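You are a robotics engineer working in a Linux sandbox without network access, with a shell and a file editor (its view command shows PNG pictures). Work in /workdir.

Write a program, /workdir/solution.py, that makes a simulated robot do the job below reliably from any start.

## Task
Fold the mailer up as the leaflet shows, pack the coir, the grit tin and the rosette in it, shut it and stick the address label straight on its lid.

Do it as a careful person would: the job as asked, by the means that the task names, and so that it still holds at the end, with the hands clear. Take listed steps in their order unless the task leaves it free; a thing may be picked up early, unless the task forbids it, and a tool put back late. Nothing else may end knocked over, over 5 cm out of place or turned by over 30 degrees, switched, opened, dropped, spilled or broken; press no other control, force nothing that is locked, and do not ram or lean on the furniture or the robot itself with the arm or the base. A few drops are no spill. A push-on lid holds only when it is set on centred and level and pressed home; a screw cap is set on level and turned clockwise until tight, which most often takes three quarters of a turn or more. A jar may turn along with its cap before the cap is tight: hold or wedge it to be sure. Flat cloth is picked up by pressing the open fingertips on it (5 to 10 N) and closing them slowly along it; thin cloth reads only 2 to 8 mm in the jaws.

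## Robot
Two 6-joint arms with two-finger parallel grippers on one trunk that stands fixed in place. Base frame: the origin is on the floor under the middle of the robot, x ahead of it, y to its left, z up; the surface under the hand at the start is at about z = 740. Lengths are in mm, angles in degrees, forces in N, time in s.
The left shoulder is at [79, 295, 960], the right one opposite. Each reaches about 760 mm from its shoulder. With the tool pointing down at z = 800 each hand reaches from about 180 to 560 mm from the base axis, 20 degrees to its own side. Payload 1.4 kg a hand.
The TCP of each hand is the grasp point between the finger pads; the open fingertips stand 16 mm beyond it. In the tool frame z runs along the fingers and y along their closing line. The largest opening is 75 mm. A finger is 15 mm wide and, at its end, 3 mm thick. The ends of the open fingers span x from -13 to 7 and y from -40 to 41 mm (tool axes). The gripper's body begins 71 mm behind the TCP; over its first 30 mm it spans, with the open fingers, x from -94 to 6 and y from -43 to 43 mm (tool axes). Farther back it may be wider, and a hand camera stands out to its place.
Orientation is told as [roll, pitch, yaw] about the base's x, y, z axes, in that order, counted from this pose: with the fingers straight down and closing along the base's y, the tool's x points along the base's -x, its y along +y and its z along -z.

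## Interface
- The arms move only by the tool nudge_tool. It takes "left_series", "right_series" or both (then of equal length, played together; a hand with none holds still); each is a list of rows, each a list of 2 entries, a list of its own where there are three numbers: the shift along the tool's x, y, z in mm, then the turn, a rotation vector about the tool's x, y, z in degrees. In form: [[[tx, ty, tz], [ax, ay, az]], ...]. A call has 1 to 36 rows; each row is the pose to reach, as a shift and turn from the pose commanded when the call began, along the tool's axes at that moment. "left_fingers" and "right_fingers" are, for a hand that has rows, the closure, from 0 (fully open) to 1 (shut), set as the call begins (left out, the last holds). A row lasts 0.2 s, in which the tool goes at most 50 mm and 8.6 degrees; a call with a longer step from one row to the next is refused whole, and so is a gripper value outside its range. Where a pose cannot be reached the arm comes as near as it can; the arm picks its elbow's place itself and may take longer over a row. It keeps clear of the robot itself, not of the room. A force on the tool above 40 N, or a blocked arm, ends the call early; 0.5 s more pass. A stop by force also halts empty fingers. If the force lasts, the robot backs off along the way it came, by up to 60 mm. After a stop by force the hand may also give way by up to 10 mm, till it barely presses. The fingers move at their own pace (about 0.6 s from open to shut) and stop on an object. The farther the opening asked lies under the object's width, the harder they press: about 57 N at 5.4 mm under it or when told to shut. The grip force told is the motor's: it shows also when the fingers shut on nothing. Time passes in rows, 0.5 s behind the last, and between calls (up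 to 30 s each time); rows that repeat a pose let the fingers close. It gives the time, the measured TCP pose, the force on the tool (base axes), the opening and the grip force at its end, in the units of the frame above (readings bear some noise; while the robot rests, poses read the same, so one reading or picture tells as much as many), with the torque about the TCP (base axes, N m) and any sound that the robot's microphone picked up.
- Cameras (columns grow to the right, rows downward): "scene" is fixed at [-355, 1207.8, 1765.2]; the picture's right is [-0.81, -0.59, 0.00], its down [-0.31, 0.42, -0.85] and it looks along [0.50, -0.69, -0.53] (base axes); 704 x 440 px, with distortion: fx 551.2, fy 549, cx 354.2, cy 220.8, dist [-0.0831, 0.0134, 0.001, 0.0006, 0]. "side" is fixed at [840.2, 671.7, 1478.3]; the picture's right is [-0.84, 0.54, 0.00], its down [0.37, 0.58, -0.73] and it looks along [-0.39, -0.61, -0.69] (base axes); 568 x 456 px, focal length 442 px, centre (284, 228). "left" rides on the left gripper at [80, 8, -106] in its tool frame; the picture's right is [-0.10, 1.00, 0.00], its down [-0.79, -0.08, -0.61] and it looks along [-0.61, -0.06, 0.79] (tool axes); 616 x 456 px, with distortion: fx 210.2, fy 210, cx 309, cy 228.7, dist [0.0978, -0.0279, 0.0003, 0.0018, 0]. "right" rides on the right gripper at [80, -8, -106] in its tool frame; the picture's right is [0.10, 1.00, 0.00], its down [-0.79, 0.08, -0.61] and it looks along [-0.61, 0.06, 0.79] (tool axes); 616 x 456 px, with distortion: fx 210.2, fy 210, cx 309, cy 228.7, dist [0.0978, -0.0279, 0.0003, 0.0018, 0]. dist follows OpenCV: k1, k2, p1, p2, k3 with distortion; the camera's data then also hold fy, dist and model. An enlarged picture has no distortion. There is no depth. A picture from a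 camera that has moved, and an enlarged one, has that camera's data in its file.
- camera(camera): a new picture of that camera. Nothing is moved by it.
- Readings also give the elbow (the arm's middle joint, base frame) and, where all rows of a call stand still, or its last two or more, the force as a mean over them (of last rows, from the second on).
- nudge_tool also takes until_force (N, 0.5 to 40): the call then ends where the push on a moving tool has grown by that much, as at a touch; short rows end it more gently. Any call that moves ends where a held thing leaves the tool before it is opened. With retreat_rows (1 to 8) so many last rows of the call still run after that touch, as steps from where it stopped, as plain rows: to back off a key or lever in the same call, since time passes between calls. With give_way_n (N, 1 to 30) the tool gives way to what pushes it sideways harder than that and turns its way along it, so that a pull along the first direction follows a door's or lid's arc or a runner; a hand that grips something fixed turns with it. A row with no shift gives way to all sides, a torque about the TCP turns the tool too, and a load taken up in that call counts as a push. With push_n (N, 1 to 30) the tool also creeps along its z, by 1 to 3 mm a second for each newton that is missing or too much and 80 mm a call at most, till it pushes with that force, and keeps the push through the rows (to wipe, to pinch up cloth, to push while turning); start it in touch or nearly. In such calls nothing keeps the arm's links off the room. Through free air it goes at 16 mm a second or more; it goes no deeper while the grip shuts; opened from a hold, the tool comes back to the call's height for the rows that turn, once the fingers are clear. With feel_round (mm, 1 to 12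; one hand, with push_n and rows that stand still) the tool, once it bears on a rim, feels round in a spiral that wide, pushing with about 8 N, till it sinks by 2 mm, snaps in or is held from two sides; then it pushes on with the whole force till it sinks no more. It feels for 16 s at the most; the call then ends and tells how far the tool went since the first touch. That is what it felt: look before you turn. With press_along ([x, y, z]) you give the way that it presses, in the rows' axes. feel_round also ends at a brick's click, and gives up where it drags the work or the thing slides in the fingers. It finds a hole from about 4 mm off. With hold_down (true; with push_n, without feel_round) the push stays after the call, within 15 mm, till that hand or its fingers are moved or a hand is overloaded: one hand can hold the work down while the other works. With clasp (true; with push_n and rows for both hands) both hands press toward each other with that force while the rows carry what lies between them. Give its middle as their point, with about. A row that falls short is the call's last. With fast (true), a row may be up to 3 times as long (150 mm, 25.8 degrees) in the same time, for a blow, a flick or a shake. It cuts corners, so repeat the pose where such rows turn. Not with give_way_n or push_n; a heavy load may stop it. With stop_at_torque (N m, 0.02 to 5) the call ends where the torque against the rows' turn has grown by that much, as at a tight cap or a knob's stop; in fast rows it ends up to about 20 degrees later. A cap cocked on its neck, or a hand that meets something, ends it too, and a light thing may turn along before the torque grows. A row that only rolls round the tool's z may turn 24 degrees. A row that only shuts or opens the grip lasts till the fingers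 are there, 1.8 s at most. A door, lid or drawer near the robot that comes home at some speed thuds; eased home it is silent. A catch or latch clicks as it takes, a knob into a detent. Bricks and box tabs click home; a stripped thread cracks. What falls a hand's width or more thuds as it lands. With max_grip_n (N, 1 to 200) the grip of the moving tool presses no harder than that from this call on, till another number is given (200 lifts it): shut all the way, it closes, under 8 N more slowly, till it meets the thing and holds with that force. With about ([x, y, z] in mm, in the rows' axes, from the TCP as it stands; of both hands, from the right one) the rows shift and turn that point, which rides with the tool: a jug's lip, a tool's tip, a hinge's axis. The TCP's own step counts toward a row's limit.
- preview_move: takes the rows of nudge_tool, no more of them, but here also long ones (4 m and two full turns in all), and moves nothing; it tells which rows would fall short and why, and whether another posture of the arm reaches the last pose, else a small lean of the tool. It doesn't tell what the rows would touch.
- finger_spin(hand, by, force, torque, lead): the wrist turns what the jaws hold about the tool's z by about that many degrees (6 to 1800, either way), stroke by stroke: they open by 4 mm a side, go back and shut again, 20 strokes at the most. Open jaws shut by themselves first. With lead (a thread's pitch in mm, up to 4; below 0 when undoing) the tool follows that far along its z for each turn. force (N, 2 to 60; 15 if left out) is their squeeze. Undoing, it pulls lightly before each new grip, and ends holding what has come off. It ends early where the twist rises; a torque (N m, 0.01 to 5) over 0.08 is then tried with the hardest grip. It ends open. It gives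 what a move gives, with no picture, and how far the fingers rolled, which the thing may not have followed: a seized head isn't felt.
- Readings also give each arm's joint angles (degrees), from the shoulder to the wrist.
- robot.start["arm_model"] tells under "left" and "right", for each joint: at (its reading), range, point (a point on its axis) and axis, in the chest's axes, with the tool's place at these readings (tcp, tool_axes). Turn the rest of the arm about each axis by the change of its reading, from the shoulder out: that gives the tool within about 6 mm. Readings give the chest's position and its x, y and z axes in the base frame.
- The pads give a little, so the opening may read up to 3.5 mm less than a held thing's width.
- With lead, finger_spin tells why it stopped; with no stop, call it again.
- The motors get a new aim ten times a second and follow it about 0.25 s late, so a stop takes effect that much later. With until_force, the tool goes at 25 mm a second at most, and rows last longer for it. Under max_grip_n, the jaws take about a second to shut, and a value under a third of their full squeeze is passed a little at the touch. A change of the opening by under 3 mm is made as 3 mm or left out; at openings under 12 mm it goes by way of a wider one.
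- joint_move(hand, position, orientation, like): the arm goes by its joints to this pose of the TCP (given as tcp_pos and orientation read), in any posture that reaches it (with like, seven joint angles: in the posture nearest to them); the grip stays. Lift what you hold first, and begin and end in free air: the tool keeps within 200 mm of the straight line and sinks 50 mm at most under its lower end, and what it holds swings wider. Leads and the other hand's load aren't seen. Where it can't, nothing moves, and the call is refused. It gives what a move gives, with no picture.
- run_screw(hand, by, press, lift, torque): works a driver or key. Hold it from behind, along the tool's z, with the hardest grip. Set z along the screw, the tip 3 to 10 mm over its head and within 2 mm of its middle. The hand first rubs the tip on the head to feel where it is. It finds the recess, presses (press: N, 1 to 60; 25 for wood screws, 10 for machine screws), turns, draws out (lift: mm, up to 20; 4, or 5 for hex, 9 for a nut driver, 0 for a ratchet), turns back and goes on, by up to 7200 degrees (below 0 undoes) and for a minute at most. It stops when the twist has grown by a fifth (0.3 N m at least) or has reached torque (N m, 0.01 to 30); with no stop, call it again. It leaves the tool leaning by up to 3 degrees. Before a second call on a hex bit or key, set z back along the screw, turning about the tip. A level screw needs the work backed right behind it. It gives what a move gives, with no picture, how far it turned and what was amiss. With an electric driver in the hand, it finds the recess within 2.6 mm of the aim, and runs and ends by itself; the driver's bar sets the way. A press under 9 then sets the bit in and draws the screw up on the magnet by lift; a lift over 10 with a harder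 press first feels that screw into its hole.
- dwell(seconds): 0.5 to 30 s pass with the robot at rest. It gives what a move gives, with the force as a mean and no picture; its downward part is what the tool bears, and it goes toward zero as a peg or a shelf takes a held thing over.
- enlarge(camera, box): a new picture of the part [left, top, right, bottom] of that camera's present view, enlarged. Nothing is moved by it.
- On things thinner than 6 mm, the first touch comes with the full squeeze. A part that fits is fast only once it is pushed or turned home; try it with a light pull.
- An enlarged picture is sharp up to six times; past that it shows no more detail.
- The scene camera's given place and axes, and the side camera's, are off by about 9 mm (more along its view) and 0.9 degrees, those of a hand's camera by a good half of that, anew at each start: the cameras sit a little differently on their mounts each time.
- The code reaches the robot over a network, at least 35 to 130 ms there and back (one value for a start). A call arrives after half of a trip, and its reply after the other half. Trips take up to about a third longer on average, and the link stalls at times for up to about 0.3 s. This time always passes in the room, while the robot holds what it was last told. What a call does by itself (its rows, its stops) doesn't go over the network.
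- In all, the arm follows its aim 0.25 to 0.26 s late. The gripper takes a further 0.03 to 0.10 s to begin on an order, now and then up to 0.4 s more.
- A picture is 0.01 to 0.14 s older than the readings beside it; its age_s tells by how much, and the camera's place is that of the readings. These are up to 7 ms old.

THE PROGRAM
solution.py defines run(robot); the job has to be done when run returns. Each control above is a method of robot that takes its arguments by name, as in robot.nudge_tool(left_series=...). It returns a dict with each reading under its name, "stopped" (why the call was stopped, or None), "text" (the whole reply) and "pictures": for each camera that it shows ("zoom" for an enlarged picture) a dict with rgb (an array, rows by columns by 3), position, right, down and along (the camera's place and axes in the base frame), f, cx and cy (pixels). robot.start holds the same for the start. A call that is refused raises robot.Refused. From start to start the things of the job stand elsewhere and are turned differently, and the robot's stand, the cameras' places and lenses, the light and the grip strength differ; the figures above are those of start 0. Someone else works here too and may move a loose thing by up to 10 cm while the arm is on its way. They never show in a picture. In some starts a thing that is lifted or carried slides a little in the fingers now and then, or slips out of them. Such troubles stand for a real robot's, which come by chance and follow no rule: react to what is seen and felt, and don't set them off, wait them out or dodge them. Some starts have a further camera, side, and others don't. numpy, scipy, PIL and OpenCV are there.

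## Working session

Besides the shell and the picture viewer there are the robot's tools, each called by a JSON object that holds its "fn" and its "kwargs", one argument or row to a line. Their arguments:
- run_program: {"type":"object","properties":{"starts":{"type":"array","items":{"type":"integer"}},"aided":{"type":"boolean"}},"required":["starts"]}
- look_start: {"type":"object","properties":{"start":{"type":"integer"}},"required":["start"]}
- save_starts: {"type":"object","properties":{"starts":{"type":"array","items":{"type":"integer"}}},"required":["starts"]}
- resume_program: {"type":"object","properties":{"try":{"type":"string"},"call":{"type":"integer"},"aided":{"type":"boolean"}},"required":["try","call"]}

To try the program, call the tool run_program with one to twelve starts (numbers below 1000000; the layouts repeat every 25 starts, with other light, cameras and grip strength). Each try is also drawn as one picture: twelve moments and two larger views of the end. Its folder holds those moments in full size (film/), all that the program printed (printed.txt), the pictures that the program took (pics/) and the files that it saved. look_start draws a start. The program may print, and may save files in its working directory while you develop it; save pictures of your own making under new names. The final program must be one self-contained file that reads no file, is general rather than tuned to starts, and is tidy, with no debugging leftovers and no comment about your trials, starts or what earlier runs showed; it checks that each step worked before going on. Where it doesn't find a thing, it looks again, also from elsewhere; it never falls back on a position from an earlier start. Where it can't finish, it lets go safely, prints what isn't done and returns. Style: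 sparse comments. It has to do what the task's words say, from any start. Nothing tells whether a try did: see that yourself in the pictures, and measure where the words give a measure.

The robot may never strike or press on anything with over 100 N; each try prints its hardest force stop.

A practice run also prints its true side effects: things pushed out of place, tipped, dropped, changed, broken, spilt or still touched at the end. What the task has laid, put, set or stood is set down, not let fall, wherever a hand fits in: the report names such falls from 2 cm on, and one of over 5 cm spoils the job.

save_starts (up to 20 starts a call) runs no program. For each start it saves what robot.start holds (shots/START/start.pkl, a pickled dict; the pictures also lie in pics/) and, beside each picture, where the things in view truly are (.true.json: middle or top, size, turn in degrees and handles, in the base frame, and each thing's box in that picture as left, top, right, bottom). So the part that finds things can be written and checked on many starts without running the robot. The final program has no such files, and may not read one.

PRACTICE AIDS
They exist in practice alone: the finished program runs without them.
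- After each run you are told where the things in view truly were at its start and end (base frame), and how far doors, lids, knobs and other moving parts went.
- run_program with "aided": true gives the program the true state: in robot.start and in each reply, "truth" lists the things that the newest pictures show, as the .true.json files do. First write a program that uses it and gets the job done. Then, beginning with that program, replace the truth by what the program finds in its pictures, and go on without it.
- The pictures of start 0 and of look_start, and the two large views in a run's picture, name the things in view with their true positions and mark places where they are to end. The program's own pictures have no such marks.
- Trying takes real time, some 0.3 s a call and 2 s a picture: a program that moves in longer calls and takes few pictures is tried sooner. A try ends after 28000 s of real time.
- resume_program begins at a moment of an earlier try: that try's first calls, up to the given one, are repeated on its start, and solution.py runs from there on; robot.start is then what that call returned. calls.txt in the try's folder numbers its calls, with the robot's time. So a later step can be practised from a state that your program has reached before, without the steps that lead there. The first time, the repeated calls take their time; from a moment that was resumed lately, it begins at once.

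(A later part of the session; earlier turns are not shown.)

{"fn": "run_program", "kwargs": {
  "starts": [0,2,3,4,8,20,24,11],
  "aided": true
}}

```text
start 0: the program ran to its end; ended at 616 s after 328 calls; force stops 1, the hardest at 40 N; side effects: parcel left front ear is still touched; parcel right side is still touched; parcel right inner is still touched; parcel left side is still touched; parcel left roll is still touched; parcel left inner is still touched; picture: runs/172_start0/film.png
truly, at the start (base frame, mm): mailer middle [409.0, 52.0, 741.0], turned -87.0 degrees; coir middle [541.0, 293.0, 760.0], turned 160.0 degrees; mailer inside top [413.0, 53.0, 743.0], turned -87.0 degrees; grit tin middle [570.0, 373.0, 760.0], turned 160.0 degrees; rosette middle [600.0, 451.0, 766.0], turned 160.0 degrees; address label middle [496.0, -267.0, 815.0], turned -108.0 degrees; mailer right front ear middle [320.0, -82.0, 741.0], turned to -0.0 degrees (shut 90.0, open 0.0); mailer front wall middle [311.0, 47.0, 741.0], turned to 0.0 degrees (shut 90.0, open 0.0); mailer left front ear middle [305.0, 175.0, 741.0], turned to -0.0 degrees (shut 90.0, open 0.0); mailer left wall top middle [400.0, 228.0, 741.0], turned to 0.0 degrees (shut 90.0, open 0.0); mailer left inner wall middle [398.0, 265.0, 741.0], turned to 0.0 degrees (shut 90.0, open 0.0); mailer left outer wall middle [402.0, 190.0, 741.0], turned to 0.0 degrees (shut 90.0, open 0.0); mailer right outer wall middle [417.0, -85.0, 741.0], turned to 0.0 degrees (shut 90.0, open 0.0); mailer right wall top middle [419.0, -123.0, 741.0], turned to 0.0 degrees (shut 90.0, open 0.0); mailer right inner wall middle [421.0, -160.0, 741.0], turned to 0.0 degrees (shut 90.0, open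 0.0); mailer left back ear middle [499.0, 186.0, 741.0], turned to 0.0 degrees (shut 90.0, open 0.0)
truly, at the end (base frame, mm): mailer middle [411.0, 129.0, 874.0], turned -83.0 degrees; coir middle [541.0, 293.0, 760.0], turned 160.0 degrees; mailer inside top [415.0, 129.0, 876.0], turned -83.0 degrees; grit tin middle [570.0, 373.0, 760.0], turned 160.0 degrees; rosette middle [600.0, 451.0, 766.0], turned 160.0 degrees; address label middle [496.0, -267.0, 815.0], turned -108.0 degrees; mailer left front ear middle [360.0, 198.0, 955.0], turned to 79.2 degrees (shut 90.0, open 0.0); mailer right inner wall middle [417.0, 28.0, 854.0], turned to 108.6 degrees (shut 90.0, open 0.0); mailer right outer wall middle [418.0, 24.0, 848.0], turned to 89.9 degrees (shut 90.0, open 0.0); mailer right front ear middle [381.0, 25.0, 845.0], turned to 89.6 degrees (shut 90.0, open 0.0); mailer right wall top middle [415.0, 7.0, 879.0], turned to 71.5 degrees (shut 90.0, open 0.0); mailer right back ear middle [453.0, 29.0, 853.0], turned to 89.6 degrees (shut 90.0, open 0.0); mailer left outer wall middle [396.0, 233.0, 960.0], turned to 28.7 degrees (shut 90.0, open 0.0); mailer left inner wall middle [392.0, 218.0, 993.0], turned to 124.1 degrees (shut 90.0, open 0.0); mailer left wall top middle [391.0, 251.0, 993.0], turned to -1.1 degrees (shut 90.0, open 0.0); mailer left back ear middle [432.0, 198.0, 961.0], turned to 86.3 degrees (shut 90.0, open 0.0)
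truly, parts that move: mailer right front ear turns from 90 (shut) to 0 (open) degrees: -0 at the start, -1.3 to 172 on the way, 89.6 at the end; mailer front wall turns from 90 (shut) to 0 (open) degrees: 0 at the start, 0 to 90.7 on the way, 83.6 at the end; mailer left front ear turns from 90 (shut) to 0 (open) degrees: -0 at the start, -0 to 172 on the way, 79.2 at the end; mailer left wall top turns from 90 (shut) to 0 (open) degrees: 0 at the start, -5.9 to 91.8 on the way, -1.1 at the end; mailer left inner wall turns from 90 (shut) to 0 (open) degrees: 0 at the start, -0.1 to 126.9 on the way, 124.1 at the end; mailer left outer wall turns from 90 (shut) to 0 (open) degrees: 0 at the start, -2.2 to 90.4 on the way, 28.7 at the end; mailer right outer wall turns from 90 (shut) to 0 (open) degrees: 0 at the start, 0 to 90.4 on the way, 89.9 at the end; mailer right wall top turns from 90 (shut) to 0 (open) degrees: 0 at the start, -0.1 to 85.5 on the way, 71.5 at the end

start 2: the program ran to its end; ended at 267 s after 148 calls; force stops 0; side effects: parcel left dust is still touched; picture: runs/172_start2/film.png
truly, at the start (base frame, mm): mailer middle [303.0, 32.0, 741.0], turned -75.0 degrees; coir middle [327.0, 424.0, 760.0], turned 38.0 degrees; mailer inside top [307.0, 33.0, 743.0], turned -75.0 degrees; grit tin middle [380.0, 358.0, 760.0], turned 38.0 degrees; rosette middle [431.0, 291.0, 766.0], turned 38.0 degrees; address label middle [353.0, -352.0, 815.0], turned -96.0 degrees; mailer front wall middle [208.0, 6.0, 741.0], turned to 0.0 degrees (shut 90.0, open 0.0); mailer right front ear middle [242.0, -118.0, 741.0], turned to -0.0 degrees (shut 90.0, open 0.0); mailer right outer wall middle [338.0, -102.0, 741.0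], turned to 0.0 degrees (shut 90.0, open 0.0); mailer right wall top middle [348.0, -138.0, 741.0], turned to 0.0 degrees (shut 90.0, open 0.0); mailer back wall middle [398.0, 57.0, 741.0], turned to -0.0 degrees (shut 90.0, open 0.0); mailer left front ear middle [176.0, 131.0, 741.0], turned to -0.0 degrees (shut 90.0, open 0.0); mailer right back ear middle [430.0, -68.0, 741.0], turned to 0.0 degrees (shut 90.0, open 0.0); mailer left outer wall middle [268.0, 165.0, 741.0], turned to 0.0 degrees (shut 90.0, open 0.0); mailer right inner wall middle [357.0, -175.0, 741.0], turned to 0.0 degrees (shut 90.0, open 0.0); mailer left wall top middle [258.0, 202.0, 741.0], turned to 0.0 degrees (shut 90.0, open 0.0)
truly, at the end (base frame, mm): mailer middle [449.0, -37.0, 790.0], turned -56.0 degrees; coir middle [327.0, 424.0, 760.0], turned 38.0 degrees; mailer inside top [452.0, -35.0, 793.0], turned -56.0 degrees; grit tin middle [380.0, 358.0, 760.0], turned 38.0 degrees; rosette middle [431.0, 291.0, 766.0], turned 38.0 degrees; address label middle [352.0, -353.0, 815.0], turned -96.0 degrees; mailer left lid wing middle [457.0, 89.0, 948.0], turned to -0.7 degrees (shut 90.0, open 0.0); mailer left back ear middle [450.0, 101.0, 856.0], turned to -43.2 degrees (shut 90.0, open 0.0); mailer lid middle [522.0, -9.0, 934.0], turned to -25.9 degrees (shut 90.0, open 0.0); mailer right wall top middle [547.0, -182.0, 770.0], turned to 0.2 degrees (shut 90.0, open 0.0); mailer right outer wall middle [526.0, -151.0, 774.0], turned to 0.1 degrees (shut 90.0, open 0.0); mailer right lid wing middle [587.0, -106.0, 921.0], turned to 0.8 degrees (shut 90.0, open 0.0); mailer right inner wall middle [567.0, -213.0, 765.0], turned to 0.0 degrees (shut 90.0, open 0.0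); mailer left outer wall middle [373.0, 77.0, 806.0], turned to 0.1 degrees (shut 90.0, open 0.0); mailer left wall top middle [352.0, 108.0, 811.0], turned to 0.1 degrees (shut 90.0, open 0.0); mailer right front ear middle [441.0, -193.0, 750.0], turned to 1.1 degrees (shut 90.0, open 0.0)
truly, parts that move: mailer front wall turns from 90 (shut) to 0 (open) degrees: 0 at the start, 0 to 1.1 on the way, 1.1 at the end; mailer right front ear turns from 90 (shut) to 0 (open) degrees: -0 at the start, -0 to 1.3 on the way, 1.1 at the end; mailer right outer wall turns from 90 (shut) to 0 (open) degrees: 0 at the start, 0 to 0.6 on the way, 0.1 at the end; mailer right wall top turns from 90 (shut) to 0 (open) degrees: 0 at the start, -0.2 to 0.3 on the way, 0.2 at the end; mailer back wall turns from 90 (shut) to 0 (open) degrees: -0 at the start, -0.3 to 163.8 on the way, 78.5 at the end; mailer left front ear turns from 90 (shut) to 0 (open) degrees: -0 at the start, -0 to 2.9 on the way, 1.1 at the end; mailer right back ear turns from 90 (shut) to 0 (open) degrees: 0 at the start, -78.8 to 1.3 on the way, -43.4 at the end; mailer left outer wall turns from 90 (shut) to 0 (open) degrees: 0 at the start, -0.1 to 3.2 on the way, 0.1 at the end

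start 3: the program ran to its end; ended at 587 s after 291 calls; force stops 3, the hardest at 44 N; side effects: parcel right front ear is still touched; parcel left front ear is still touched; parcel left back ear is still touched; parcel right side is still touched; parcel right inner is still touched; parcel right roll is still touched; picture: runs/172_start3/film.png
truly, at the start (base frame, mm): mailer middle [357.0, 59.0, 741.0], turned -109.0 degrees; coir middle [546.0, 377.0, 760.0], turned -99.0 degrees; mailer inside top [361.0, 58.0, 743.0], turned -109.0 degrees; grit tin middle [462.0, 390.0, 760.0], turned -99.0 degrees; rosette middle [380.0, 404.0, 766.0], turned -99.0 degrees; address label middle [417.0, -331.0, 815.0], turned -70.0 degrees; label feeder middle [452.0, -318.0, 777.0], turned -70.0 degrees; mailer left inner wall middle [426.0, 261.0, 741.0], turned to 0.0 degrees (shut 90.0, open 0.0); mailer left front ear middle [307.0, 213.0, 741.0], turned to -0.0 degrees (shut 90.0, open 0.0); mailer left wall top middle [414.0, 226.0, 741.0], turned to 0.0 degrees (shut 90.0, open 0.0); goods board middle [462.0, 390.0, 744.0], turned -99.0 degrees; mailer left outer wall middle [402.0, 190.0, 741.0], turned to 0.0 degrees (shut 90.0, open 0.0); mailer right inner wall middle [288.0, -142.0, 741.0], turned to 0.0 degrees (shut 90.0, open 0.0); mailer left back ear middle [491.0, 150.0, 741.0], turned to 0.0 degrees (shut 90.0, open 0.0); mailer right wall top middle [300.0, -107.0, 741.0], turned to 0.0 degrees (shut 90.0, open 0.0); mailer front wall middle [264.0, 91.0, 741.0], turned to 0.0 degrees (shut 90.0, open 0.0)
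truly, at the end (base frame, mm): mailer middle [401.0, -71.0, 904.0], turned -111.0 degrees; coir middle [546.0, 377.0, 760.0], turned -99.0 degrees; mailer inside top [405.0, -70.0, 906.0], turned -111.0 degrees; grit tin middle [462.0, 390.0, 760.0], turned -99.0 degrees; rosette middle [380.0, 404.0, 766.0], turned -99.0 degrees; address label middle [417.0, -336.0, 815.0], turned -71.0 degrees; mailer right front ear middle [331.0, -126.0, 980.0], turned to 78.4 degrees (shut 90.0, open 0.0); mailer left front ear middle [395.0, 39.0, 867.0], turned to 82.2 degrees (shut 90.0, open 0.0); mailer left outer wall middle [443.0, 38.0, 830.0], turned to 0.8 degrees (shut 90.0, open 0.0); mailer left back ear middle [464.0, 24.0, 883.0], turned to 80.9 degrees (shut 90.0, open 0.0); mailer right outer wall middle [359.0, -167.0, 989.0], turned to 25.6 degrees (shut 90.0, open 0.0); mailer right inner wall middle [354.0, -153.0, 1024.0], turned to 123.3 degrees (shut 90.0, open 0.0); mailer left wall top middle [454.0, 68.0, 810.0], turned to 1.3 degrees (shut 90.0, open 0.0); mailer right back ear middle [401.0, -137.0, 993.0], turned to 89.2 degrees (shut 90.0, open 0.0); mailer right wall top middle [348.0, -185.0, 1020.0], turned to -4.8 degrees (shut 90.0, open 0.0); mailer front wall middle [336.0, -37.0, 916.0], turned to 87.4 degrees (shut 90.0, open 0.0)
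truly, parts that move: mailer left inner wall turns from 90 (shut) to 0 (open) degrees: 0 at the start, 0 to 4 on the way, 2.8 at the end; mailer left front ear turns from 90 (shut) to 0 (open) degrees: -0 at the start, -0 to 172 on the way, 82.2 at the end; mailer left wall top turns from 90 (shut) to 0 (open) degrees: 0 at the start, 0 to 4.2 on the way, 1.3 at the end; mailer left outer wall turns from 90 (shut) to 0 (open) degrees: 0 at the start, -0.3 to 12.1 on the way, 0.8 at the end; mailer right inner wall turns from 90 (shut) to 0 (open) degrees: 0 at the start, -0.2 to 127.4 on the way, 123.3 at the end; mailer left back ear turns from 90 (shut) to 0 (open) degrees: 0 at the start, -78.8 to 172 on the way, 80.9 at the end; mailer right wall top turns from 90 (shut) to 0 (open) degrees: 0 at the start, -9.3 to 82.5 on the way, -4.8 at the end; mailer front wall turns from 90 (shut) to 0 (open) degrees: 0 at the start, 0 to 92.1 on the way, 87.4 at the end

start 4: the program ran to its end; ended at 50 s after 42 calls; force stops 0; side effects: none; picture: runs/172_start4/film.png
truly, at the start (base frame, mm): mailer middle [327.0, 143.0, 741.0], turned -83.0 degrees; coir middle [260.0, 475.0, 760.0], turned 78.0 degrees; mailer inside top [331.0, 144.0, 743.0], turned -83.0 degrees; grit tin middle [343.0, 457.0, 760.0], turned 78.0 degrees; rosette middle [424.0, 438.0, 766.0], turned 78.0 degrees; address label middle [394.0, -254.0, 815.0], turned -61.0 degrees; mailer right front ear middle [247.0, 3.0, 741.0], turned to -0.0 degrees (shut 90.0, open 0.0); goods board middle [343.0, 457.0, 744.0], turned 78.0 degrees; mailer left inner wall middle [299.0, 354.0, 741.0], turned to 0.0 degrees (shut 90.0, open 0.0); mailer front wall middle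 [230.0, 130.0, 741.0], turned to 0.0 degrees (shut 90.0, open 0.0); mailer right outer wall middle [345.0, 6.0, 741.0], turned to 0.0 degrees (shut 90.0, open 0.0); mailer left wall top middle [304.0, 317.0, 741.0], turned to 0.0 degrees (shut 90.0, open 0.0); mailer right wall top middle [350.0, -31.0, 741.0], turned to 0.0 degrees (shut 90.0, open 0.0); mailer left outer wall middle [309.0, 280.0, 741.0], turned to 0.0 degrees (shut 90.0, open 0.0); mailer right inner wall middle [355.0, -68.0, 741.0], turned to 0.0 degrees (shut 90.0, open 0.0); mailer right back ear middle [440.0, 28.0, 741.0], turned to 0.0 degrees (shut 90.0, open 0.0)
truly, at the end (base frame, mm): mailer middle [327.0, 143.0, 741.0], turned -83.0 degrees; coir middle [260.0, 475.0, 760.0], turned 78.0 degrees; mailer inside top [331.0, 144.0, 743.0], turned -83.0 degrees; grit tin middle [343.0, 457.0, 760.0], turned 78.0 degrees; rosette middle [424.0, 438.0, 766.0], turned 78.0 degrees; address label middle [394.0, -254.0, 815.0], turned -61.0 degrees; mailer right inner wall middle [355.0, -68.0, 741.0], turned to 0.0 degrees (shut 90.0, open 0.0); mailer right wall top middle [350.0, -31.0, 741.0], turned to 0.0 degrees (shut 90.0, open 0.0); mailer right outer wall middle [345.0, 6.0, 741.0], turned to 0.0 degrees (shut 90.0, open 0.0); mailer right back ear middle [440.0, 28.0, 741.0], turned to 0.0 degrees (shut 90.0, open 0.0); label feeder middle [427.0, -236.0, 777.0], turned -61.0 degrees; mailer right front ear middle [247.0, 3.0, 741.0], turned to -0.0 degrees (shut 90.0, open 0.0); mailer left outer wall middle [309.0, 280.0, 741.0], turned to 0.0 degrees (shut 90.0, open 0.0); mailer left back ear middle [407.0, 283.0, 741.0], turned to 0.0 degrees (shut 90.0, open 0.0); mailer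 left wall top middle [304.0, 317.0, 741.0], turned to 0.0 degrees (shut 90.0, open 0.0); mailer back wall middle [425.0, 156.0, 741.0], turned to -0.0 degrees (shut 90.0, open 0.0)
truly, parts that move: mailer right front ear turns from 90 (shut) to 0 (open) degrees: -0 at the start, -0 to -0 on the way, -0 at the end; mailer left inner wall turns from 90 (shut) to 0 (open) degrees: 0 at the start, 0 to 0 on the way, 0 at the end; mailer front wall turns from 90 (shut) to 0 (open) degrees: 0 at the start, 0 to 0 on the way, 0 at the end; mailer right outer wall turns from 90 (shut) to 0 (open) degrees: 0 at the start, 0 to 0 on the way, 0 at the end; mailer left wall top turns from 90 (shut) to 0 (open) degrees: 0 at the start, 0 to 0 on the way, 0 at the end; mailer right wall top turns from 90 (shut) to 0 (open) degrees: 0 at the start, 0 to 0 on the way, 0 at the end; mailer left outer wall turns from 90 (shut) to 0 (open) degrees: 0 at the start, 0 to 0 on the way, 0 at the end; mailer right inner wall turns from 90 (shut) to 0 (open) degrees: 0 at the start, 0 to 0 on the way, 0 at the end

start 8: the program ran to its end; ended at 535 s after 272 calls; force stops 2, the hardest at 40 N; side effects: parcel right front ear is still touched; parcel left front ear is still touched; parcel left back ear is still touched; parcel right side is still touched; parcel right inner is still touched; picture: runs/172_start8/film.png
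truly, at the start (base frame, mm): mailer middle [404.0, 69.0, 741.0], turned -93.0 degrees; coir middle [586.0, 349.0, 760.0], turned -100.0 degrees; mailer inside top [408.0, 68.0, 743.0], turned -93.0 degrees; grit tin middle [502.0, 363.0, 760.0], turned -100.0 degrees; rosette middle [420.0, 379.0, 766.0], turned -100.0 degrees; address label middle [476.0, -360.0, 815.0], turned -95.0 degrees; mailer right front ear middle [299.0, -54.0, 741.0], turned to -0.0 degrees (shut 90.0, open 0.0); mailer front wall middle [305.0, 74.0, 741.0], turned to 0.0 degrees (shut 90.0, open 0.0); mailer right outer wall middle [396.0, -69.0, 741.0], turned to 0.0 degrees (shut 90.0, open 0.0); mailer right wall top middle [394.0, -107.0, 741.0], turned to 0.0 degrees (shut 90.0, open 0.0); mailer right inner wall middle [392.0, -144.0, 741.0], turned to 0.0 degrees (shut 90.0, open 0.0); mailer right back ear middle [493.0, -65.0, 741.0], turned to 0.0 degrees (shut 90.0, open 0.0); mailer left front ear middle [314.0, 203.0, 741.0], turned to -0.0 degrees (shut 90.0, open 0.0); mailer back wall middle [502.0, 63.0, 741.0], turned to -0.0 degrees (shut 90.0, open 0.0); mailer left outer wall middle [411.0, 206.0, 741.0], turned to 0.0 degrees (shut 90.0, open 0.0); mailer left wall top middle [414.0, 244.0, 741.0], turned to 0.0 degrees (shut 90.0, open 0.0)
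truly, at the end (base frame, mm): mailer middle [387.0, -97.0, 907.0], turned -116.0 degrees; coir middle [586.0, 349.0, 760.0], turned -100.0 degrees; mailer inside top [390.0, -98.0, 909.0], turned -116.0 degrees; grit tin middle [502.0, 363.0, 760.0], turned -100.0 degrees; rosette middle [420.0, 379.0, 766.0], turned -100.0 degrees; address label middle [476.0, -360.0, 815.0], turned -95.0 degrees; mailer right front ear middle [309.0, -147.0, 983.0], turned to 75.2 degrees (shut 90.0, open 0.0); mailer left front ear middle [388.0, 13.0, 868.0], turned to 79.5 degrees (shut 90.0, open 0.0); mailer left outer wall middle [438.0, 7.0, 833.0], turned to 0.8 degrees (shut 90.0, open 0.0); mailer left back ear middle [457.0, -7.0, 885.0], turned to 77.3 degrees (shut 90.0, open 0.0); mailer right outer wall middle [336.0, -191.0, 992.0], turned to 23.9 degrees (shut 90.0, open 0.0); mailer right inner wall middle [329.0, -177.0, 1027.0], turned to 123.5 degrees (shut 90.0, open 0.0); mailer left wall top middle [452.0, 36.0, 813.0], turned to 1.3 degrees (shut 90.0, open 0.0); mailer right back ear middle [379.0, -163.0, 997.0], turned to 88.3 degrees (shut 90.0, open 0.0); mailer right wall top middle [322.0, -208.0, 1022.0], turned to -4.8 degrees (shut 90.0, open 0.0); mailer left inner wall middle [466.0, 65.0, 794.0], turned to 1.3 degrees (shut 90.0, open 0.0)
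truly, parts that move: mailer right front ear turns from 90 (shut) to 0 (open) degrees: -0 at the start, -1.3 to 166.6 on the way, 75.2 at the end; mailer front wall turns from 90 (shut) to 0 (open) degrees: 0 at the start, 0 to 88.2 on the way, 86.9 at the end; mailer right outer wall turns from 90 (shut) to 0 (open) degrees: 0 at the start, -0.5 to 90.4 on the way, 23.9 at the end; mailer right wall top turns from 90 (shut) to 0 (open) degrees: 0 at the start, -10 to 71.3 on the way, -4.8 at the end; mailer right inner wall turns from 90 (shut) to 0 (open) degrees: 0 at the start, -0.5 to 128.4 on the way, 123.5 at the end; mailer right back ear turns from 90 (shut) to 0 (open) degrees: 0 at the start, -78.8 to 169 on the way, 88.3 at the end; mailer left front ear turns from 90 (shut) to 0 (open) degrees: -0 at the start, -0 to 172 on the way, 79.5 at the end; mailer back wall turns from 90 (shut) to 0 (open) degrees: -0 at the start, -0.2 to 162.6 on the way, 90.8 at the end

start 20: the program ran to its end; ended at 532 s after 275 calls; force stops 6, the hardest at 50 N; side effects: parcel right front ear is still touched; parcel left front ear is still touched; parcel left back ear is still touched; parcel right side is still touched; parcel right roll is still touched; parcel right inner is still touched; picture: runs/172_start20/film.png
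truly, at the start (base frame, mm): mailer middle [431.0, -41.0, 741.0], turned -102.0 degrees; coir middle [516.0, 445.0, 760.0], turned -12.0 degrees; mailer inside top [435.0, -42.0, 743.0], turned -102.0 degrees; grit tin middle [498.0, 362.0, 760.0], turned -12.0 degrees; rosette middle [479.0, 280.0, 766.0], turned -12.0 degrees; address label middle [507.0, -331.0, 815.0], turned -118.0 degrees; goods board middle [498.0, 362.0, 744.0], turned -12.0 degrees; mailer left inner wall middle [475.0, 167.0, 741.0], turned to 0.0 degrees (shut 90.0, open 0.0); mailer left front ear middle [362.0, 105.0, 741.0], turned to -0.0 degrees (shut 90.0, open 0.0); mailer left wall top middle [467.0, 131.0, 741.0], turned to 0.0 degrees (shut 90.0, open 0.0); mailer right inner wall middle [388.0, -250.0, 741.0], turned to 0.0 degrees (shut 90.0, open 0.0); mailer left outer wall middle [459.0, 94.0, 741.0], turned to 0.0 degrees (shut 90.0, open 0.0); mailer right wall top middle [395.0, -214.0, 741.0], turned to 0.0 degrees (shut 90.0, open 0.0); label feeder middle [539.0, -348.0, 777.0], turned -118.0 degrees; mailer right outer wall middle [403.0, -176.0, 741.0], turned to 0.0 degrees (shut 90.0, open 0.0); mailer right front ear middle [310.0, -148.0, 741.0], turned to -0.0 degrees (shut 90.0, open 0.0)
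truly, at the end (base frame, mm): mailer middle [406.0, -71.0, 867.0], turned -84.0 degrees; coir middle [516.0, 445.0, 760.0], turned -12.0 degrees; mailer inside top [410.0, -70.0, 869.0], turned -84.0 degrees; grit tin middle [498.0, 362.0, 760.0], turned -12.0 degrees; rosette middle [479.0, 280.0, 766.0], turned -12.0 degrees; address label middle [507.0, -331.0, 815.0], turned -118.0 degrees; mailer right front ear middle [375.0, -147.0, 947.0], turned to 82.9 degrees (shut 90.0, open 0.0); mailer left front ear middle [357.0, 29.0, 836.0], turned to 78.5 degrees (shut 90.0, open 0.0); mailer left outer wall middle [395.0, 45.0, 795.0], turned to 0.6 degrees (shut 90.0, open 0.0); mailer left back ear middle [426.0, 40.0, 842.0], turned to 77.2 degrees (shut 90.0, open 0.0); mailer right outer wall middle [415.0, -179.0, 950.0], turned to 21.9 degrees (shut 90.0, open 0.0); mailer right inner wall middle [410.0, -171.0, 991.0], turned to 113.0 degrees (shut 90.0, open 0.0); mailer left wall top middle [391.0, 78.0, 775.0], turned to 4.0 degrees (shut 90.0, open 0.0); mailer right wall top middle [416.0, -202.0, 980.0], turned to -1.2 degrees (shut 90.0, open 0.0); mailer right back ear middle [443.0, -135.0, 951.0], turned to 89.0 degrees (shut 90.0, open 0.0); mailer left inner wall middle [388.0, 112.0, 760.0], turned to 3.5 degrees (shut 90.0, open 0.0)
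truly, parts that move: mailer left inner wall turns from 90 (shut) to 0 (open) degrees: 0 at the start, -0.1 to 4.4 on the way, 3.5 at the end; mailer left front ear turns from 90 (shut) to 0 (open) degrees: -0 at the start, -0 to 172 on the way, 78.5 at the end; mailer left wall top turns from 90 (shut) to 0 (open) degrees: 0 at the start, 0 to 4.6 on the way, 4 at the end; mailer right inner wall turns from 90 (shut) to 0 (open) degrees: 0 at the start, 0 to 139 on the way, 113 at the end; mailer left outer wall turns from 90 (shut) to 0 (open) degrees: 0 at the start, -0.4 to 10.6 on the way, 0.6 at the end; mailer right wall top turns from 90 (shut) to 0 (open) degrees: 0 at the start, -4.5 to 59 on the way, -1.2 at the end; mailer right outer wall turns from 90 (shut) to 0 (open) degrees: 0 at the start, -0.3 to 90.5 on the way, 21.9 at the end; mailer right front ear turns from 90 (shut) to 0 (open) degrees: -0 at the start, -1.3 to 165.9 on the way, 82.9 at the end

start 24: the program ran to its end; ended at 486 s after 287 calls; force stops 2, the hardest at 40 N; side effects: parcel right front ear is still touched; parcel left front ear is still touched; parcel right back ear is still touched; parcel left side is still touched; parcel left roll is still touched; parcel left inner is still touched; picture: runs/172_start24/film.png
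truly, at the start (base frame, mm): mailer middle [422.0, -97.0, 741.0], turned -59.0 degrees; coir middle [708.0, 210.0, 760.0], turned -103.0 degrees; mailer inside top [425.0, -95.0, 743.0], turned -59.0 degrees; grit tin middle [625.0, 229.0, 760.0], turned -103.0 degrees; rosette middle [544.0, 249.0, 766.0], turned -103.0 degrees; address label middle [450.0, -422.0, 815.0], turned -84.0 degrees; mailer front wall middle [338.0, -148.0, 741.0], turned to 0.0 degrees (shut 90.0, open 0.0); mailer right front ear middle [405.0, -258.0, 741.0], turned to -0.0 degrees (shut 90.0, open 0.0); mailer right outer wall middle [493.0, -215.0, 741.0], turned to 0.0 degrees (shut 90.0, open 0.0); mailer left front ear middle [272.0, -38.0, 741.0], turned to -0.0 degrees (shut 90.0, open 0.0); mailer right wall top middle [513.0, -248.0, 741.0], turned to 0.0 degrees (shut 90.0, open 0.0); mailer left outer wall middle [350.0, 21.0, 741.0], turned to 0.0 degrees (shut 90.0, open 0.0); mailer back wall middle [506.0, -46.0, 741.0], turned to -0.0 degrees (shut 90.0, open 0.0); mailer right inner wall middle [532.0, -280.0, 741.0], turned to 0.0 degrees (shut 90.0, open 0.0); mailer right back ear middle [571.0, -157.0, 741.0], turned to 0.0 degrees (shut 90.0, open 0.0); mailer left wall top middle [331.0, 53.0, 741.0], turned to 0.0 degrees (shut 90.0, open 0.0)
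truly, at the end (base frame, mm): mailer middle [426.0, 34.0, 858.0], turned -84.0 degrees; coir middle [708.0, 210.0, 760.0], turned -103.0 degrees; mailer inside top [430.0, 33.0, 860.0], turned -84.0 degrees; grit tin middle [625.0, 229.0, 760.0], turned -103.0 degrees; rosette middle [544.0, 248.0, 766.0], turned -103.0 degrees; address label middle [450.0, -422.0, 815.0], turned -84.0 degrees; mailer left front ear middle [381.0, 101.0, 936.0], turned to 86.7 degrees (shut 90.0, open 0.0); mailer right front ear middle [400.0, -73.0, 832.0], turned to 85.7 degrees (shut 90.0, open 0.0); mailer right back ear middle [468.0, -68.0, 836.0], turned to 86.2 degrees (shut 90.0, open 0.0); mailer right outer wall middle [438.0, -85.0, 789.0], turned to 2.5 degrees (shut 90.0, open 0.0); mailer left outer wall middle [413.0, 139.0, 941.0], turned to 29.1 degrees (shut 90.0, open 0.0); mailer left inner wall middle [411.0, 125.0, 978.0], turned to 114.6 degrees (shut 90.0, open 0.0); mailer left wall top middle [409.0, 158.0, 974.0], turned to 3.7 degrees (shut 90.0, open 0.0); mailer left back ear middle [450.0, 106.0, 940.0], turned to 88.0 degrees (shut 90.0, open 0.0); mailer right wall top middle [442.0, -118.0, 771.0], turned to 3.5 degrees (shut 90.0, open 0.0); mailer right inner wall middle [445.0, -153.0, 757.0], turned to 3.4 degrees (shut 90.0, open 0.0)
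truly, parts that move: mailer front wall turns from 90 (shut) to 0 (open) degrees: 0 at the start, 0 to 91.4 on the way, 91.4 at the end; mailer right front ear turns from 90 (shut) to 0 (open) degrees: -0 at the start, -0 to 172 on the way, 85.7 at the end; mailer right outer wall turns from 90 (shut) to 0 (open) degrees: 0 at the start, -0.5 to 14 on the way, 2.5 at the end; mailer left front ear turns from 90 (shut) to 0 (open) degrees: -0 at the start, -0.4 to 168.3 on the way, 86.7 at the end; mailer right wall top turns from 90 (shut) to 0 (open) degrees: 0 at the start, 0 to 3.7 on the way, 3.5 at the end; mailer left outer wall turns from 90 (shut) to 0 (open) degrees: 0 at the start, -0.6 to 90.3 on the way, 29.1 at the end; mailer back wall turns from 90 (shut) to 0 (open) degrees: -0 at the start, -0.1 to 162.7 on the way, 90.9 at the end; mailer right inner wall turns from 90 (shut) to 0 (open) degrees: 0 at the start, 0 to 3.5 on the way, 3.4 at the end

start 11: the program ran to its end; ended at 382 s after 188 calls; force stops 6, the hardest at 48 N; side effects: none; picture: runs/172_start11/film.png
truly, at the start (base frame, mm): mailer middle [296.0, 68.0, 741.0], turned -123.0 degrees; coir middle [444.0, 429.0, 760.0], turned -90.0 degrees; mailer inside top [299.0, 66.0, 743.0], turned -123.0 degrees; grit tin middle [359.0, 429.0, 760.0], turned -90.0 degrees; rosette middle [275.0, 430.0, 766.0], turned -90.0 degrees; address label middle [365.0, -290.0, 815.0], turned -79.0 degrees; mailer right outer wall middle [221.0, -48.0, 741.0], turned to 0.0 degrees (shut 90.0, open 0.0); mailer front wall middle [213.0, 121.0, 741.0], turned to 0.0 degrees (shut 90.0, open 0.0); mailer back wall middle [379.0, 15.0, 741.0], turned to -0.0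 degrees (shut 90.0, open 0.0); mailer right front ear middle [144.0, 12.0, 741.0], turned to -0.0 degrees (shut 90.0, open 0.0); mailer right wall top middle [201.0, -80.0, 741.0], turned to 0.0 degrees (shut 90.0, open 0.0); mailer right back ear middle [308.0, -93.0, 741.0], turned to 0.0 degrees (shut 90.0, open 0.0); mailer right inner wall middle [181.0, -111.0, 741.0], turned to 0.0 degrees (shut 90.0, open 0.0); mailer left outer wall middle [370.0, 185.0, 741.0], turned to 0.0 degrees (shut 90.0, open 0.0); goods board middle [359.0, 429.0, 744.0], turned -90.0 degrees; mailer left front ear middle [283.0, 229.0, 741.0], turned to -0.0 degrees (shut 90.0, open 0.0)
truly, at the end (base frame, mm): mailer middle [580.0, 74.0, 742.0], turned -87.0 degrees; coir middle [444.0, 429.0, 760.0], turned -90.0 degrees; mailer inside top [584.0, 74.0, 743.0], turned -87.0 degrees; grit tin middle [359.0, 429.0, 760.0], turned -90.0 degrees; rosette middle [275.0, 430.0, 766.0], turned -90.0 degrees; address label middle [365.0, -291.0, 815.0], turned -79.0 degrees; mailer right front ear middle [489.0, -59.0, 742.0], turned to 1.0 degrees (shut 90.0, open 0.0); mailer front wall middle [482.0, 70.0, 742.0], turned to -0.0 degrees (shut 90.0, open 0.0); mailer right outer wall middle [587.0, -64.0, 742.0], turned to 0.0 degrees (shut 90.0, open 0.0); mailer right wall top middle [588.0, -101.0, 742.0], turned to 0.3 degrees (shut 90.0, open 0.0); mailer right inner wall middle [590.0, -139.0, 742.0], turned to 0.5 degrees (shut 90.0, open 0.0); mailer back wall middle [646.0, 77.0, 776.0], turned to 86.2 degrees (shut 90.0, open 0.0); mailer right back ear middle [663.0, -49.0, 774.0], turned to -21.9 degrees (shut 90.0, open 0.0); mailer left front ear middle [477.0, 198.0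, 742.0], turned to 0.5 degrees (shut 90.0, open 0.0); mailer left inner wall middle [570.0, 287.0, 742.0], turned to 0.3 degrees (shut 90.0, open 0.0); mailer left wall top middle [572.0, 250.0, 742.0], turned to 0.2 degrees (shut 90.0, open 0.0)
truly, parts that move: mailer right outer wall turns from 90 (shut) to 0 (open) degrees: 0 at the start, 0 to 13.3 on the way, 0 at the end; mailer front wall turns from 90 (shut) to 0 (open) degrees: 0 at the start, -0.3 to 11.4 on the way, -0 at the end; mailer back wall turns from 90 (shut) to 0 (open) degrees: -0 at the start, -0.1 to 163.7 on the way, 86.2 at the end; mailer right front ear turns from 90 (shut) to 0 (open) degrees: -0 at the start, -0 to 1.3 on the way, 1 at the end; mailer right wall top turns from 90 (shut) to 0 (open) degrees: 0 at the start, -5.7 to 0.7 on the way, 0.3 at the end; mailer right back ear turns from 90 (shut) to 0 (open) degrees: 0 at the start, -78.8 to 0.5 on the way, -21.9 at the end; mailer right inner wall turns from 90 (shut) to 0 (open) degrees: 0 at the start, -5.2 to 0.8 on the way, 0.5 at the end; mailer left outer wall turns from 90 (shut) to 0 (open) degrees: 0 at the start, 0 to 6.9 on the way, 0 at the end
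```

```bash
cd /workdir; cat > bs <<'E'
#!/bin/bash
n=${1:-$(ls /workdir/runs | tail -1 | cut -c1-3)}
for d in /workdir/runs/${n}_*; do echo "## $(basename $d) $(grep '^==' $d/log.txt | tail -1) stops:$(grep -c 'passed its limit' $d/log.txt) short:$(grep -c 'short by' $d/log.txt)"; grep -A1 "FAILED" $d/log.txt | cut -c1-330; grep -A30 Traceback $d/printed.txt | tail -4; done
E
chmod +x bs; ./bs
```

```text
## 172_start0 == second_side /240 t=430 stops:2 short:2
FAILED a hand did not get through: stopped in row 5 (left hand): the force on the tool passed its limit at 40 N (the readings are from after the stop); the commanded pose is now the measured one
  ALL front 84 | back 91 | lid -16 | left front ear 79 | left back ear 86 | left wing 4 | left outer 29 | left inner 124 | right front ear 90 | right back ear 90 | right outer 90 | right top 72 | right inner 108 | M [404.9 139.4] 9
## 172_start11 == raise_front /132 t=206 stops:6 short:4
FAILED the front wall was missed
  ALL back 86 | lid -27 | left back ear -42 | left wing 3 | right back ear -22 | M [582.5  82.2] 4
## 172_start2 == raise_front /130 t=211 stops:0 short:5
FAILED a hand did not get through: out of reach
  ALL back 78 | lid -26 | left back ear -43 | right back ear -43 | M [459.6 -28.6] 35
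## 172_start20 == first_side /193 t=348 stops:6 short:2
FAILED a hand did not get through: stopped in row 5 (left hand): the arm was blocked; the commanded pose is now the measured one
  ALL front 90 | back 90 | lid -21 | left front ear 78 | left back ear 77 | left wing 2 | left top 4 | left inner 4 | right front ear 83 | right back ear 89 | right outer 22 | right inner 113 | M [401.1 -73.2] 6
## 172_start24 == first_side /216 t=378 stops:3 short:6
FAILED a hand did not get through: stopped in row 9 (left hand): the force on the tool passed its limit at 40 N (the readings are from after the stop); the commanded pose is now the measured one
  ALL front 91 | back 91 | lid -16 | left front ear 87 | left back ear 88 | left outer 29 | left top 4 | left inner 114 | right front ear 85 | right back ear 86 | right wing 3 | right outer 2 | right top 4 | right inner 4 | M [416.9  31.5] 6
## 172_start3 == first_side /205 t=399 stops:4 short:2
FAILED a hand did not get through: stopped in row 5 (right hand): the force on the tool passed its limit at 40 N (the readings are from after the stop); the commanded pose is now the measured one
  ALL front 87 | back 91 | lid -16 | left front ear 82 | left back ear 81 | left wing 5 | left inner 3 | right front ear 78 | right back ear 89 | right outer 26 | right top -5 | right inner 123 | M [400.9 -65.4] -20
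## 172_start4 == prepare /0 t=0 stops:0 short:0
FAILED not found: coir
  ALL  | M [323.9 151.3] 9
## 172_start8 == first_side /186 t=342 stops:2 short:1
FAILED the mailer is not to be seen as it should be
  ALL front 87 | back 91 | lid -12 | left front ear 79 | left back ear 77 | left wing 3 | right front ear 75 | right back ear 88 | right outer 24 | right top -5 | right inner 124 | M [389.3 -98.4] -26
```

```bash
cd /workdir; sed -n '/== first_side/,$p' runs/172_start8/log.txt | cut -c1-190 | head -48; echo; sed -n '/== first_side/,/== second_side/p' runs/172_start0/log.txt | cut -c1-190; grep -H heard runs/172_*/log.txt | cut -c1-200
```

```text
== first_side /186 t=342
187 approach:65 trav R -17 236 168 F 5 -1 1 w0
188 raise_side:207 LOOK R q0.51 err -2 1 r0.9 t0 Lwin=12/4
189 raise_side:212 go L 3 101 13 F -1 0 4 w2.3 R -21 257 179 F -1 -2 -3 w0 Lout=13 x=392 y=55 yaw=-2 tilt=13
190 raise_side:213 go R -32 271 84 F 1 0 4 w0
191 raise_side:213 go R -36 171 58 F -3 6 6 w0 Rout=10 Rtop=9 Rinn=8 x=396 y=60
192 raise_side:215 go L 0 97 13 F 0 0 3 w2.3 R -33 153 90 F 0 1 -5 w0 Rout=27 Rtop=7 Rinn=6 y=58
193 raise_side:215 go L 3 97 14 F -1 2 1 w2.3 R -35 143 82 F -4 2 1 w0 Lbe=91 Lout=9 Rout=42 y=55 yaw=-0 tilt=9
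194 raise_side:215 go L 1 97 14 F -2 4 3 w2.3 R -35 138 54 F -4 4 3 w0 Lout=1 Rout=58 tilt=0
195 raise_side:215 go L 1 96 13 F 0 1 1 w2.3 R -35 115 59 F 1 3 -4 w0 Rout=83 Rtop=-0 Rinn=-0 y=58
196 raise_side:216 go R -27 110 103 F 1 2 -5 w0 Rfe=89 Rout=87 Rtop=2 x=394 y=54
197 roll:220 go R -29 136 86 F -1 0 4 w74.9 Rout=89 Rtop=5 Rinn=4 y=56
198 roll:221 go R -27 93 45 F -1 6 9 w74.9 Lfe=92 Rbe=91 Rtop=66 Rinn=32 y=60
199 roll:223 insi R -23 83 44 F 0 1 0 w60.1 Rinn=47
200 roll:223 insi R -22 84 26 F -2 3 4 w51.9 Rinn=74
201 roll:223 insi R -24 83 8 F -2 3 3 w46 Rtop=71 Rinn=78 y=54
202 roll:223 insi R -24 91 8 F 4 -5 2 w30.4 Rinn=94
203 roll:223 insi R -22 99 8 F 2 -6 0 w18.3 Rinn=103 yaw=-2
204 roll:223 insi R -23 103 8 F 2 -5 0 w8.6 Rtop=68 Rinn=112
205 seat:228 jaws R -24 104 8 F 3 -4 -1 w21.8 Rinn=110
206 seat:230 go R -19 95 44 F 0 -3 -5 w21.8 Lfe=90 Rtop=59 Rinn=105 y=46 tilt=2
207 seat:230 sett R -18 95 47 F -3 -1 -4 w21.8
208 seat:230 sett R -18 95 48 F -5 4 -2 w21.8
209 seat:230 jaws R -19 100 48 F -2 1 0 w9 Rtop=69 Rinn=111
210 seat:230 go R -20 101 38 F -3 3 9 w9 y=52 tilt=0
211 seat:228 jaws R -19 99 39 F -1 1 0 w21.8 Rtop=65 Rinn=103
212 seat:230 go R -18 96 41 F 5 -6 -2 w21.8 Rtop=61
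213 seat:230 sett R -17 95 46 F -1 0 -5 w21.8 y=49
214 seat:230 sett R -17 96 47 F 2 -2 -5 w21.8
215 seat:230 jaws R -19 99 48 F -1 0 0 w8.6 Rinn=117 tilt=2
216 seat:230 go R -19 102 40 F -6 2 13 w8.6 Rtop=64 y=52 tilt=0
217 seat:228 jaws R -18 99 41 F -1 0 0 w21.8 Rtop=61 Rinn=106
218 seat:230 go R -16 98 41 F 3 -6 -1 w21.8 Rinn=104
219 seat:230 sett R -15 96 45 F 2 -5 -3 w21.8 Rtop=58
220 seat:230 sett R -16 96 48 F 4 -4 -3 w21.8 y=49 tilt=2
221 seat:230 jaws R -16 100 47 F 3 -4 0 w9 Lbe=89 Rtop=62 Rinn=117
222 seat:230 go R -17 102 40 F -3 1 16 w8.6 y=51 tilt=0
223 seat:231 jaws R -16 100 42 F -2 1 2 w29.6 Rtop=58 Rinn=103
224 seat:231 leav R -8 96 91 F 0 0 -3 w29.6 Rbe=88 Rout=57 Rtop=39 Rinn=70
225 approach:65 trav R -63 210 161 F 4 -1 0 w29.6
226 approach:65 trav R -66 211 167 F 1 0 -3 w29.6
227 lock_side:248 LOOK R q0.41 err -3 4 r0.4 t0 Lwin=11/3 Rout=50/57? Rtop=87/39 Rinn=106/70
228 lock_side:250 trav R -14 154 108 F 1 1 3 w74.9 Rfe=87 Rout=52
229 roll:220 go R -15 127 87 F -1 2 3 w74.9
230 roll:221 go R -15 87 37 F -2 2 4 w74.9 Rtop=41 Rinn=75
231 roll:223 insi R -13 85 36 F 0 2 -3 w61.6 Lfe=92 Lbe=92 Rfe=90 Rtop=8 Rinn=110 y=54 tilt=2
232 roll:223 insi R -13 81 31 F -5 14 6 w61.2 Rfe=128 Rbe=153 Rout=64 Rtop=-4 Rinn=120 x=398 y=61 yaw=-0
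233 roll:223 insi R -14 79 18 F -6 13 14 w64 Lfe=95 Lbe=95 Rfe=146 Rbe=89 Rout=79 Rinn=113 x=400 y=68

== first_side /189 t=346
190 approach:65 trav R -18 236 163 F 5 -3 1 w0
191 raise_side:207 LOOK R q0.46 err -1 -2 r-0.8 t0 Lwin=11/4
192 raise_side:212 go L 3 98 13 F 0 -1 2 w2.2 R -29 264 175 F 4 -2 0 w0 Lout=12 x=361 y=131 yaw=3 tilt=12
193 raise_side:213 go R -33 269 79 F -3 -1 3 w0
194 raise_side:213 go R -42 166 58 F -1 3 4 w0 Rout=12 Rtop=6 Rinn=6 x=364
195 raise_side:215 go L 1 97 15 F 0 -1 2 w2.2 R -39 148 92 F -1 2 -5 w0 Rout=28 x=366 y=128 tilt=14
196 raise_side:215 go L 2 98 15 F 2 2 -4 w2.2 R -40 140 81 F -1 2 -5 w0 Lout=8 Rout=43 Rtop=3 Rinn=2 tilt=9
197 raise_side:215 go L 2 97 16 F -2 4 2 w2.2 R -41 131 57 F -4 5 2 w0 Lout=1 Rout=64 Rtop=-0 Rinn=0 tilt=1
198 raise_side:215 go L 1 97 15 F -2 4 1 w2.2 R -40 109 63 F -1 2 -4 w0 Rout=88
199 raise_side:216 go R -33 109 111 F 0 0 -5 w0 Rtop=2
200 roll:220 go R -35 133 89 F -1 1 4 w74.5 Rbe=90 Rtop=5 Rinn=4
201 roll:221 go R -32 88 49 F -1 4 6 w74.6 Rout=90 Rtop=66 Rinn=25 x=363
202 roll:223 insi R -31 82 47 F 0 2 -1 w59.8 front=88 Rtop=70 Rinn=39 y=131
203 roll:223 insi R -27 82 30 F -2 4 4 w50.4 Rtop=73 Rinn=63 y=129
204 roll:223 insi R -28 81 15 F -2 4 3 w46.1 Rout=88 Rtop=77 Rinn=71 y=127
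205 roll:223 insi R -26 91 12 F 4 -6 -1 w32.2 Rtop=86 Rinn=77
206 roll:223 insi R -26 95 12 F 3 -6 -3 w19.1 Rtop=76 Rinn=96 x=360 y=125 !! stopped in row 3 (right hand): the held thing left the tool; the commanded pose is now the measured one
207 roll:223 insi R -25 96 11 F -6 5 4 w19.2
208 roll:223 insi R -26 100 11 F -1 -5 3 w8.4 Rout=90 Rtop=68 Rinn=112
209 seat:228 jaws R -26 98 12 F 0 -2 0 w22.6 Rinn=104
210 seat:230 go R -16 95 47 F -2 1 -1 w21.7 Lfe=89 Lbe=89 Rinn=96 x=363 y=119
211 seat:230 sett R -15 96 47 F 4 -6 -3 w21.7
212 seat:230 sett R -16 95 48 F 5 -5 -3 w21.7 Rtop=66
213 seat:230 jaws R -15 100 47 F 2 -3 0 w9.5 Rtop=69 Rinn=111 x=361
214 seat:230 go R -16 101 41 F -4 0 15 w9.5 Rtop=78 Rinn=103
215 seat:228 jaws R -16 100 42 F -1 2 1 w22.6
216 seat:230 go R -12 102 42 F -2 4 3 w22.6 y=122
217 seat:230 sett R -12 102 44 F -2 3 -1 w22.6
218 seat:230 sett R -14 101 45 F -1 2 -2 w22.6
219 seat:230 jaws R -13 99 46 F 2 -2 -1 w9.4 x=359
220 seat:230 go R -13 100 42 F -2 2 20 w9.4
221 seat:228 jaws R -13 100 45 F -1 1 2 w22.3
222 seat:230 go R -13 101 38 F -1 1 2 w22.3
223 seat:230 sett R -13 99 41 F 0 0 -3 w22.3
224 seat:230 sett R -11 99 46 F 0 -1 -4 w22.3
225 seat:230 jaws R -12 99 47 F -1 1 -1 w9
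226 seat:230 go R -13 100 43 F -2 -1 19 w9
227 seat:231 jaws R -13 100 46 F 0 0 0 w30
228 seat:231 leav R -8 98 87 F 0 0 -3 w30
229 approach:65 trav R -63 213 157 F 6 -2 0 w30 lid=-16
230 approach:65 trav R -66 214 166 F 1 0 -3 w30
231 lock_side:248 LOOK R q0.43 err -2 -2 r-0.2 t0 Lwin=11/4 Rout=88/90? Rtop=90/76 Rinn=106/103?
232 approach:65 trav R -6 102 104 F -4 7 0 w36
233 hold_side:235 LOOK R q0.40 err 0 0 r-0.5 t0 Rtop=85/76 Rinn=95/103
234 hold_side:235 go R -3 99 86 F 0 0 3 w36
235 hold_side:235 sett R -2 100 85 F -3 2 2 w36
236 hold_side:235 go R -3 99 30 F -1 1 4 w36
237 hold_side:235 sett R -1 99 29 F -1 2 3 w36
238 hold_side:235 jaws R -2 99 29 F 0 0 3 w8.6
239 let_go:204 jaws L 2 100 14 F 1 -1 -1 w40.1
240 let_go:204 leav L -4 97 123 F 1 1 -4 w40.1 front=84
== second_side /240 t=430
```

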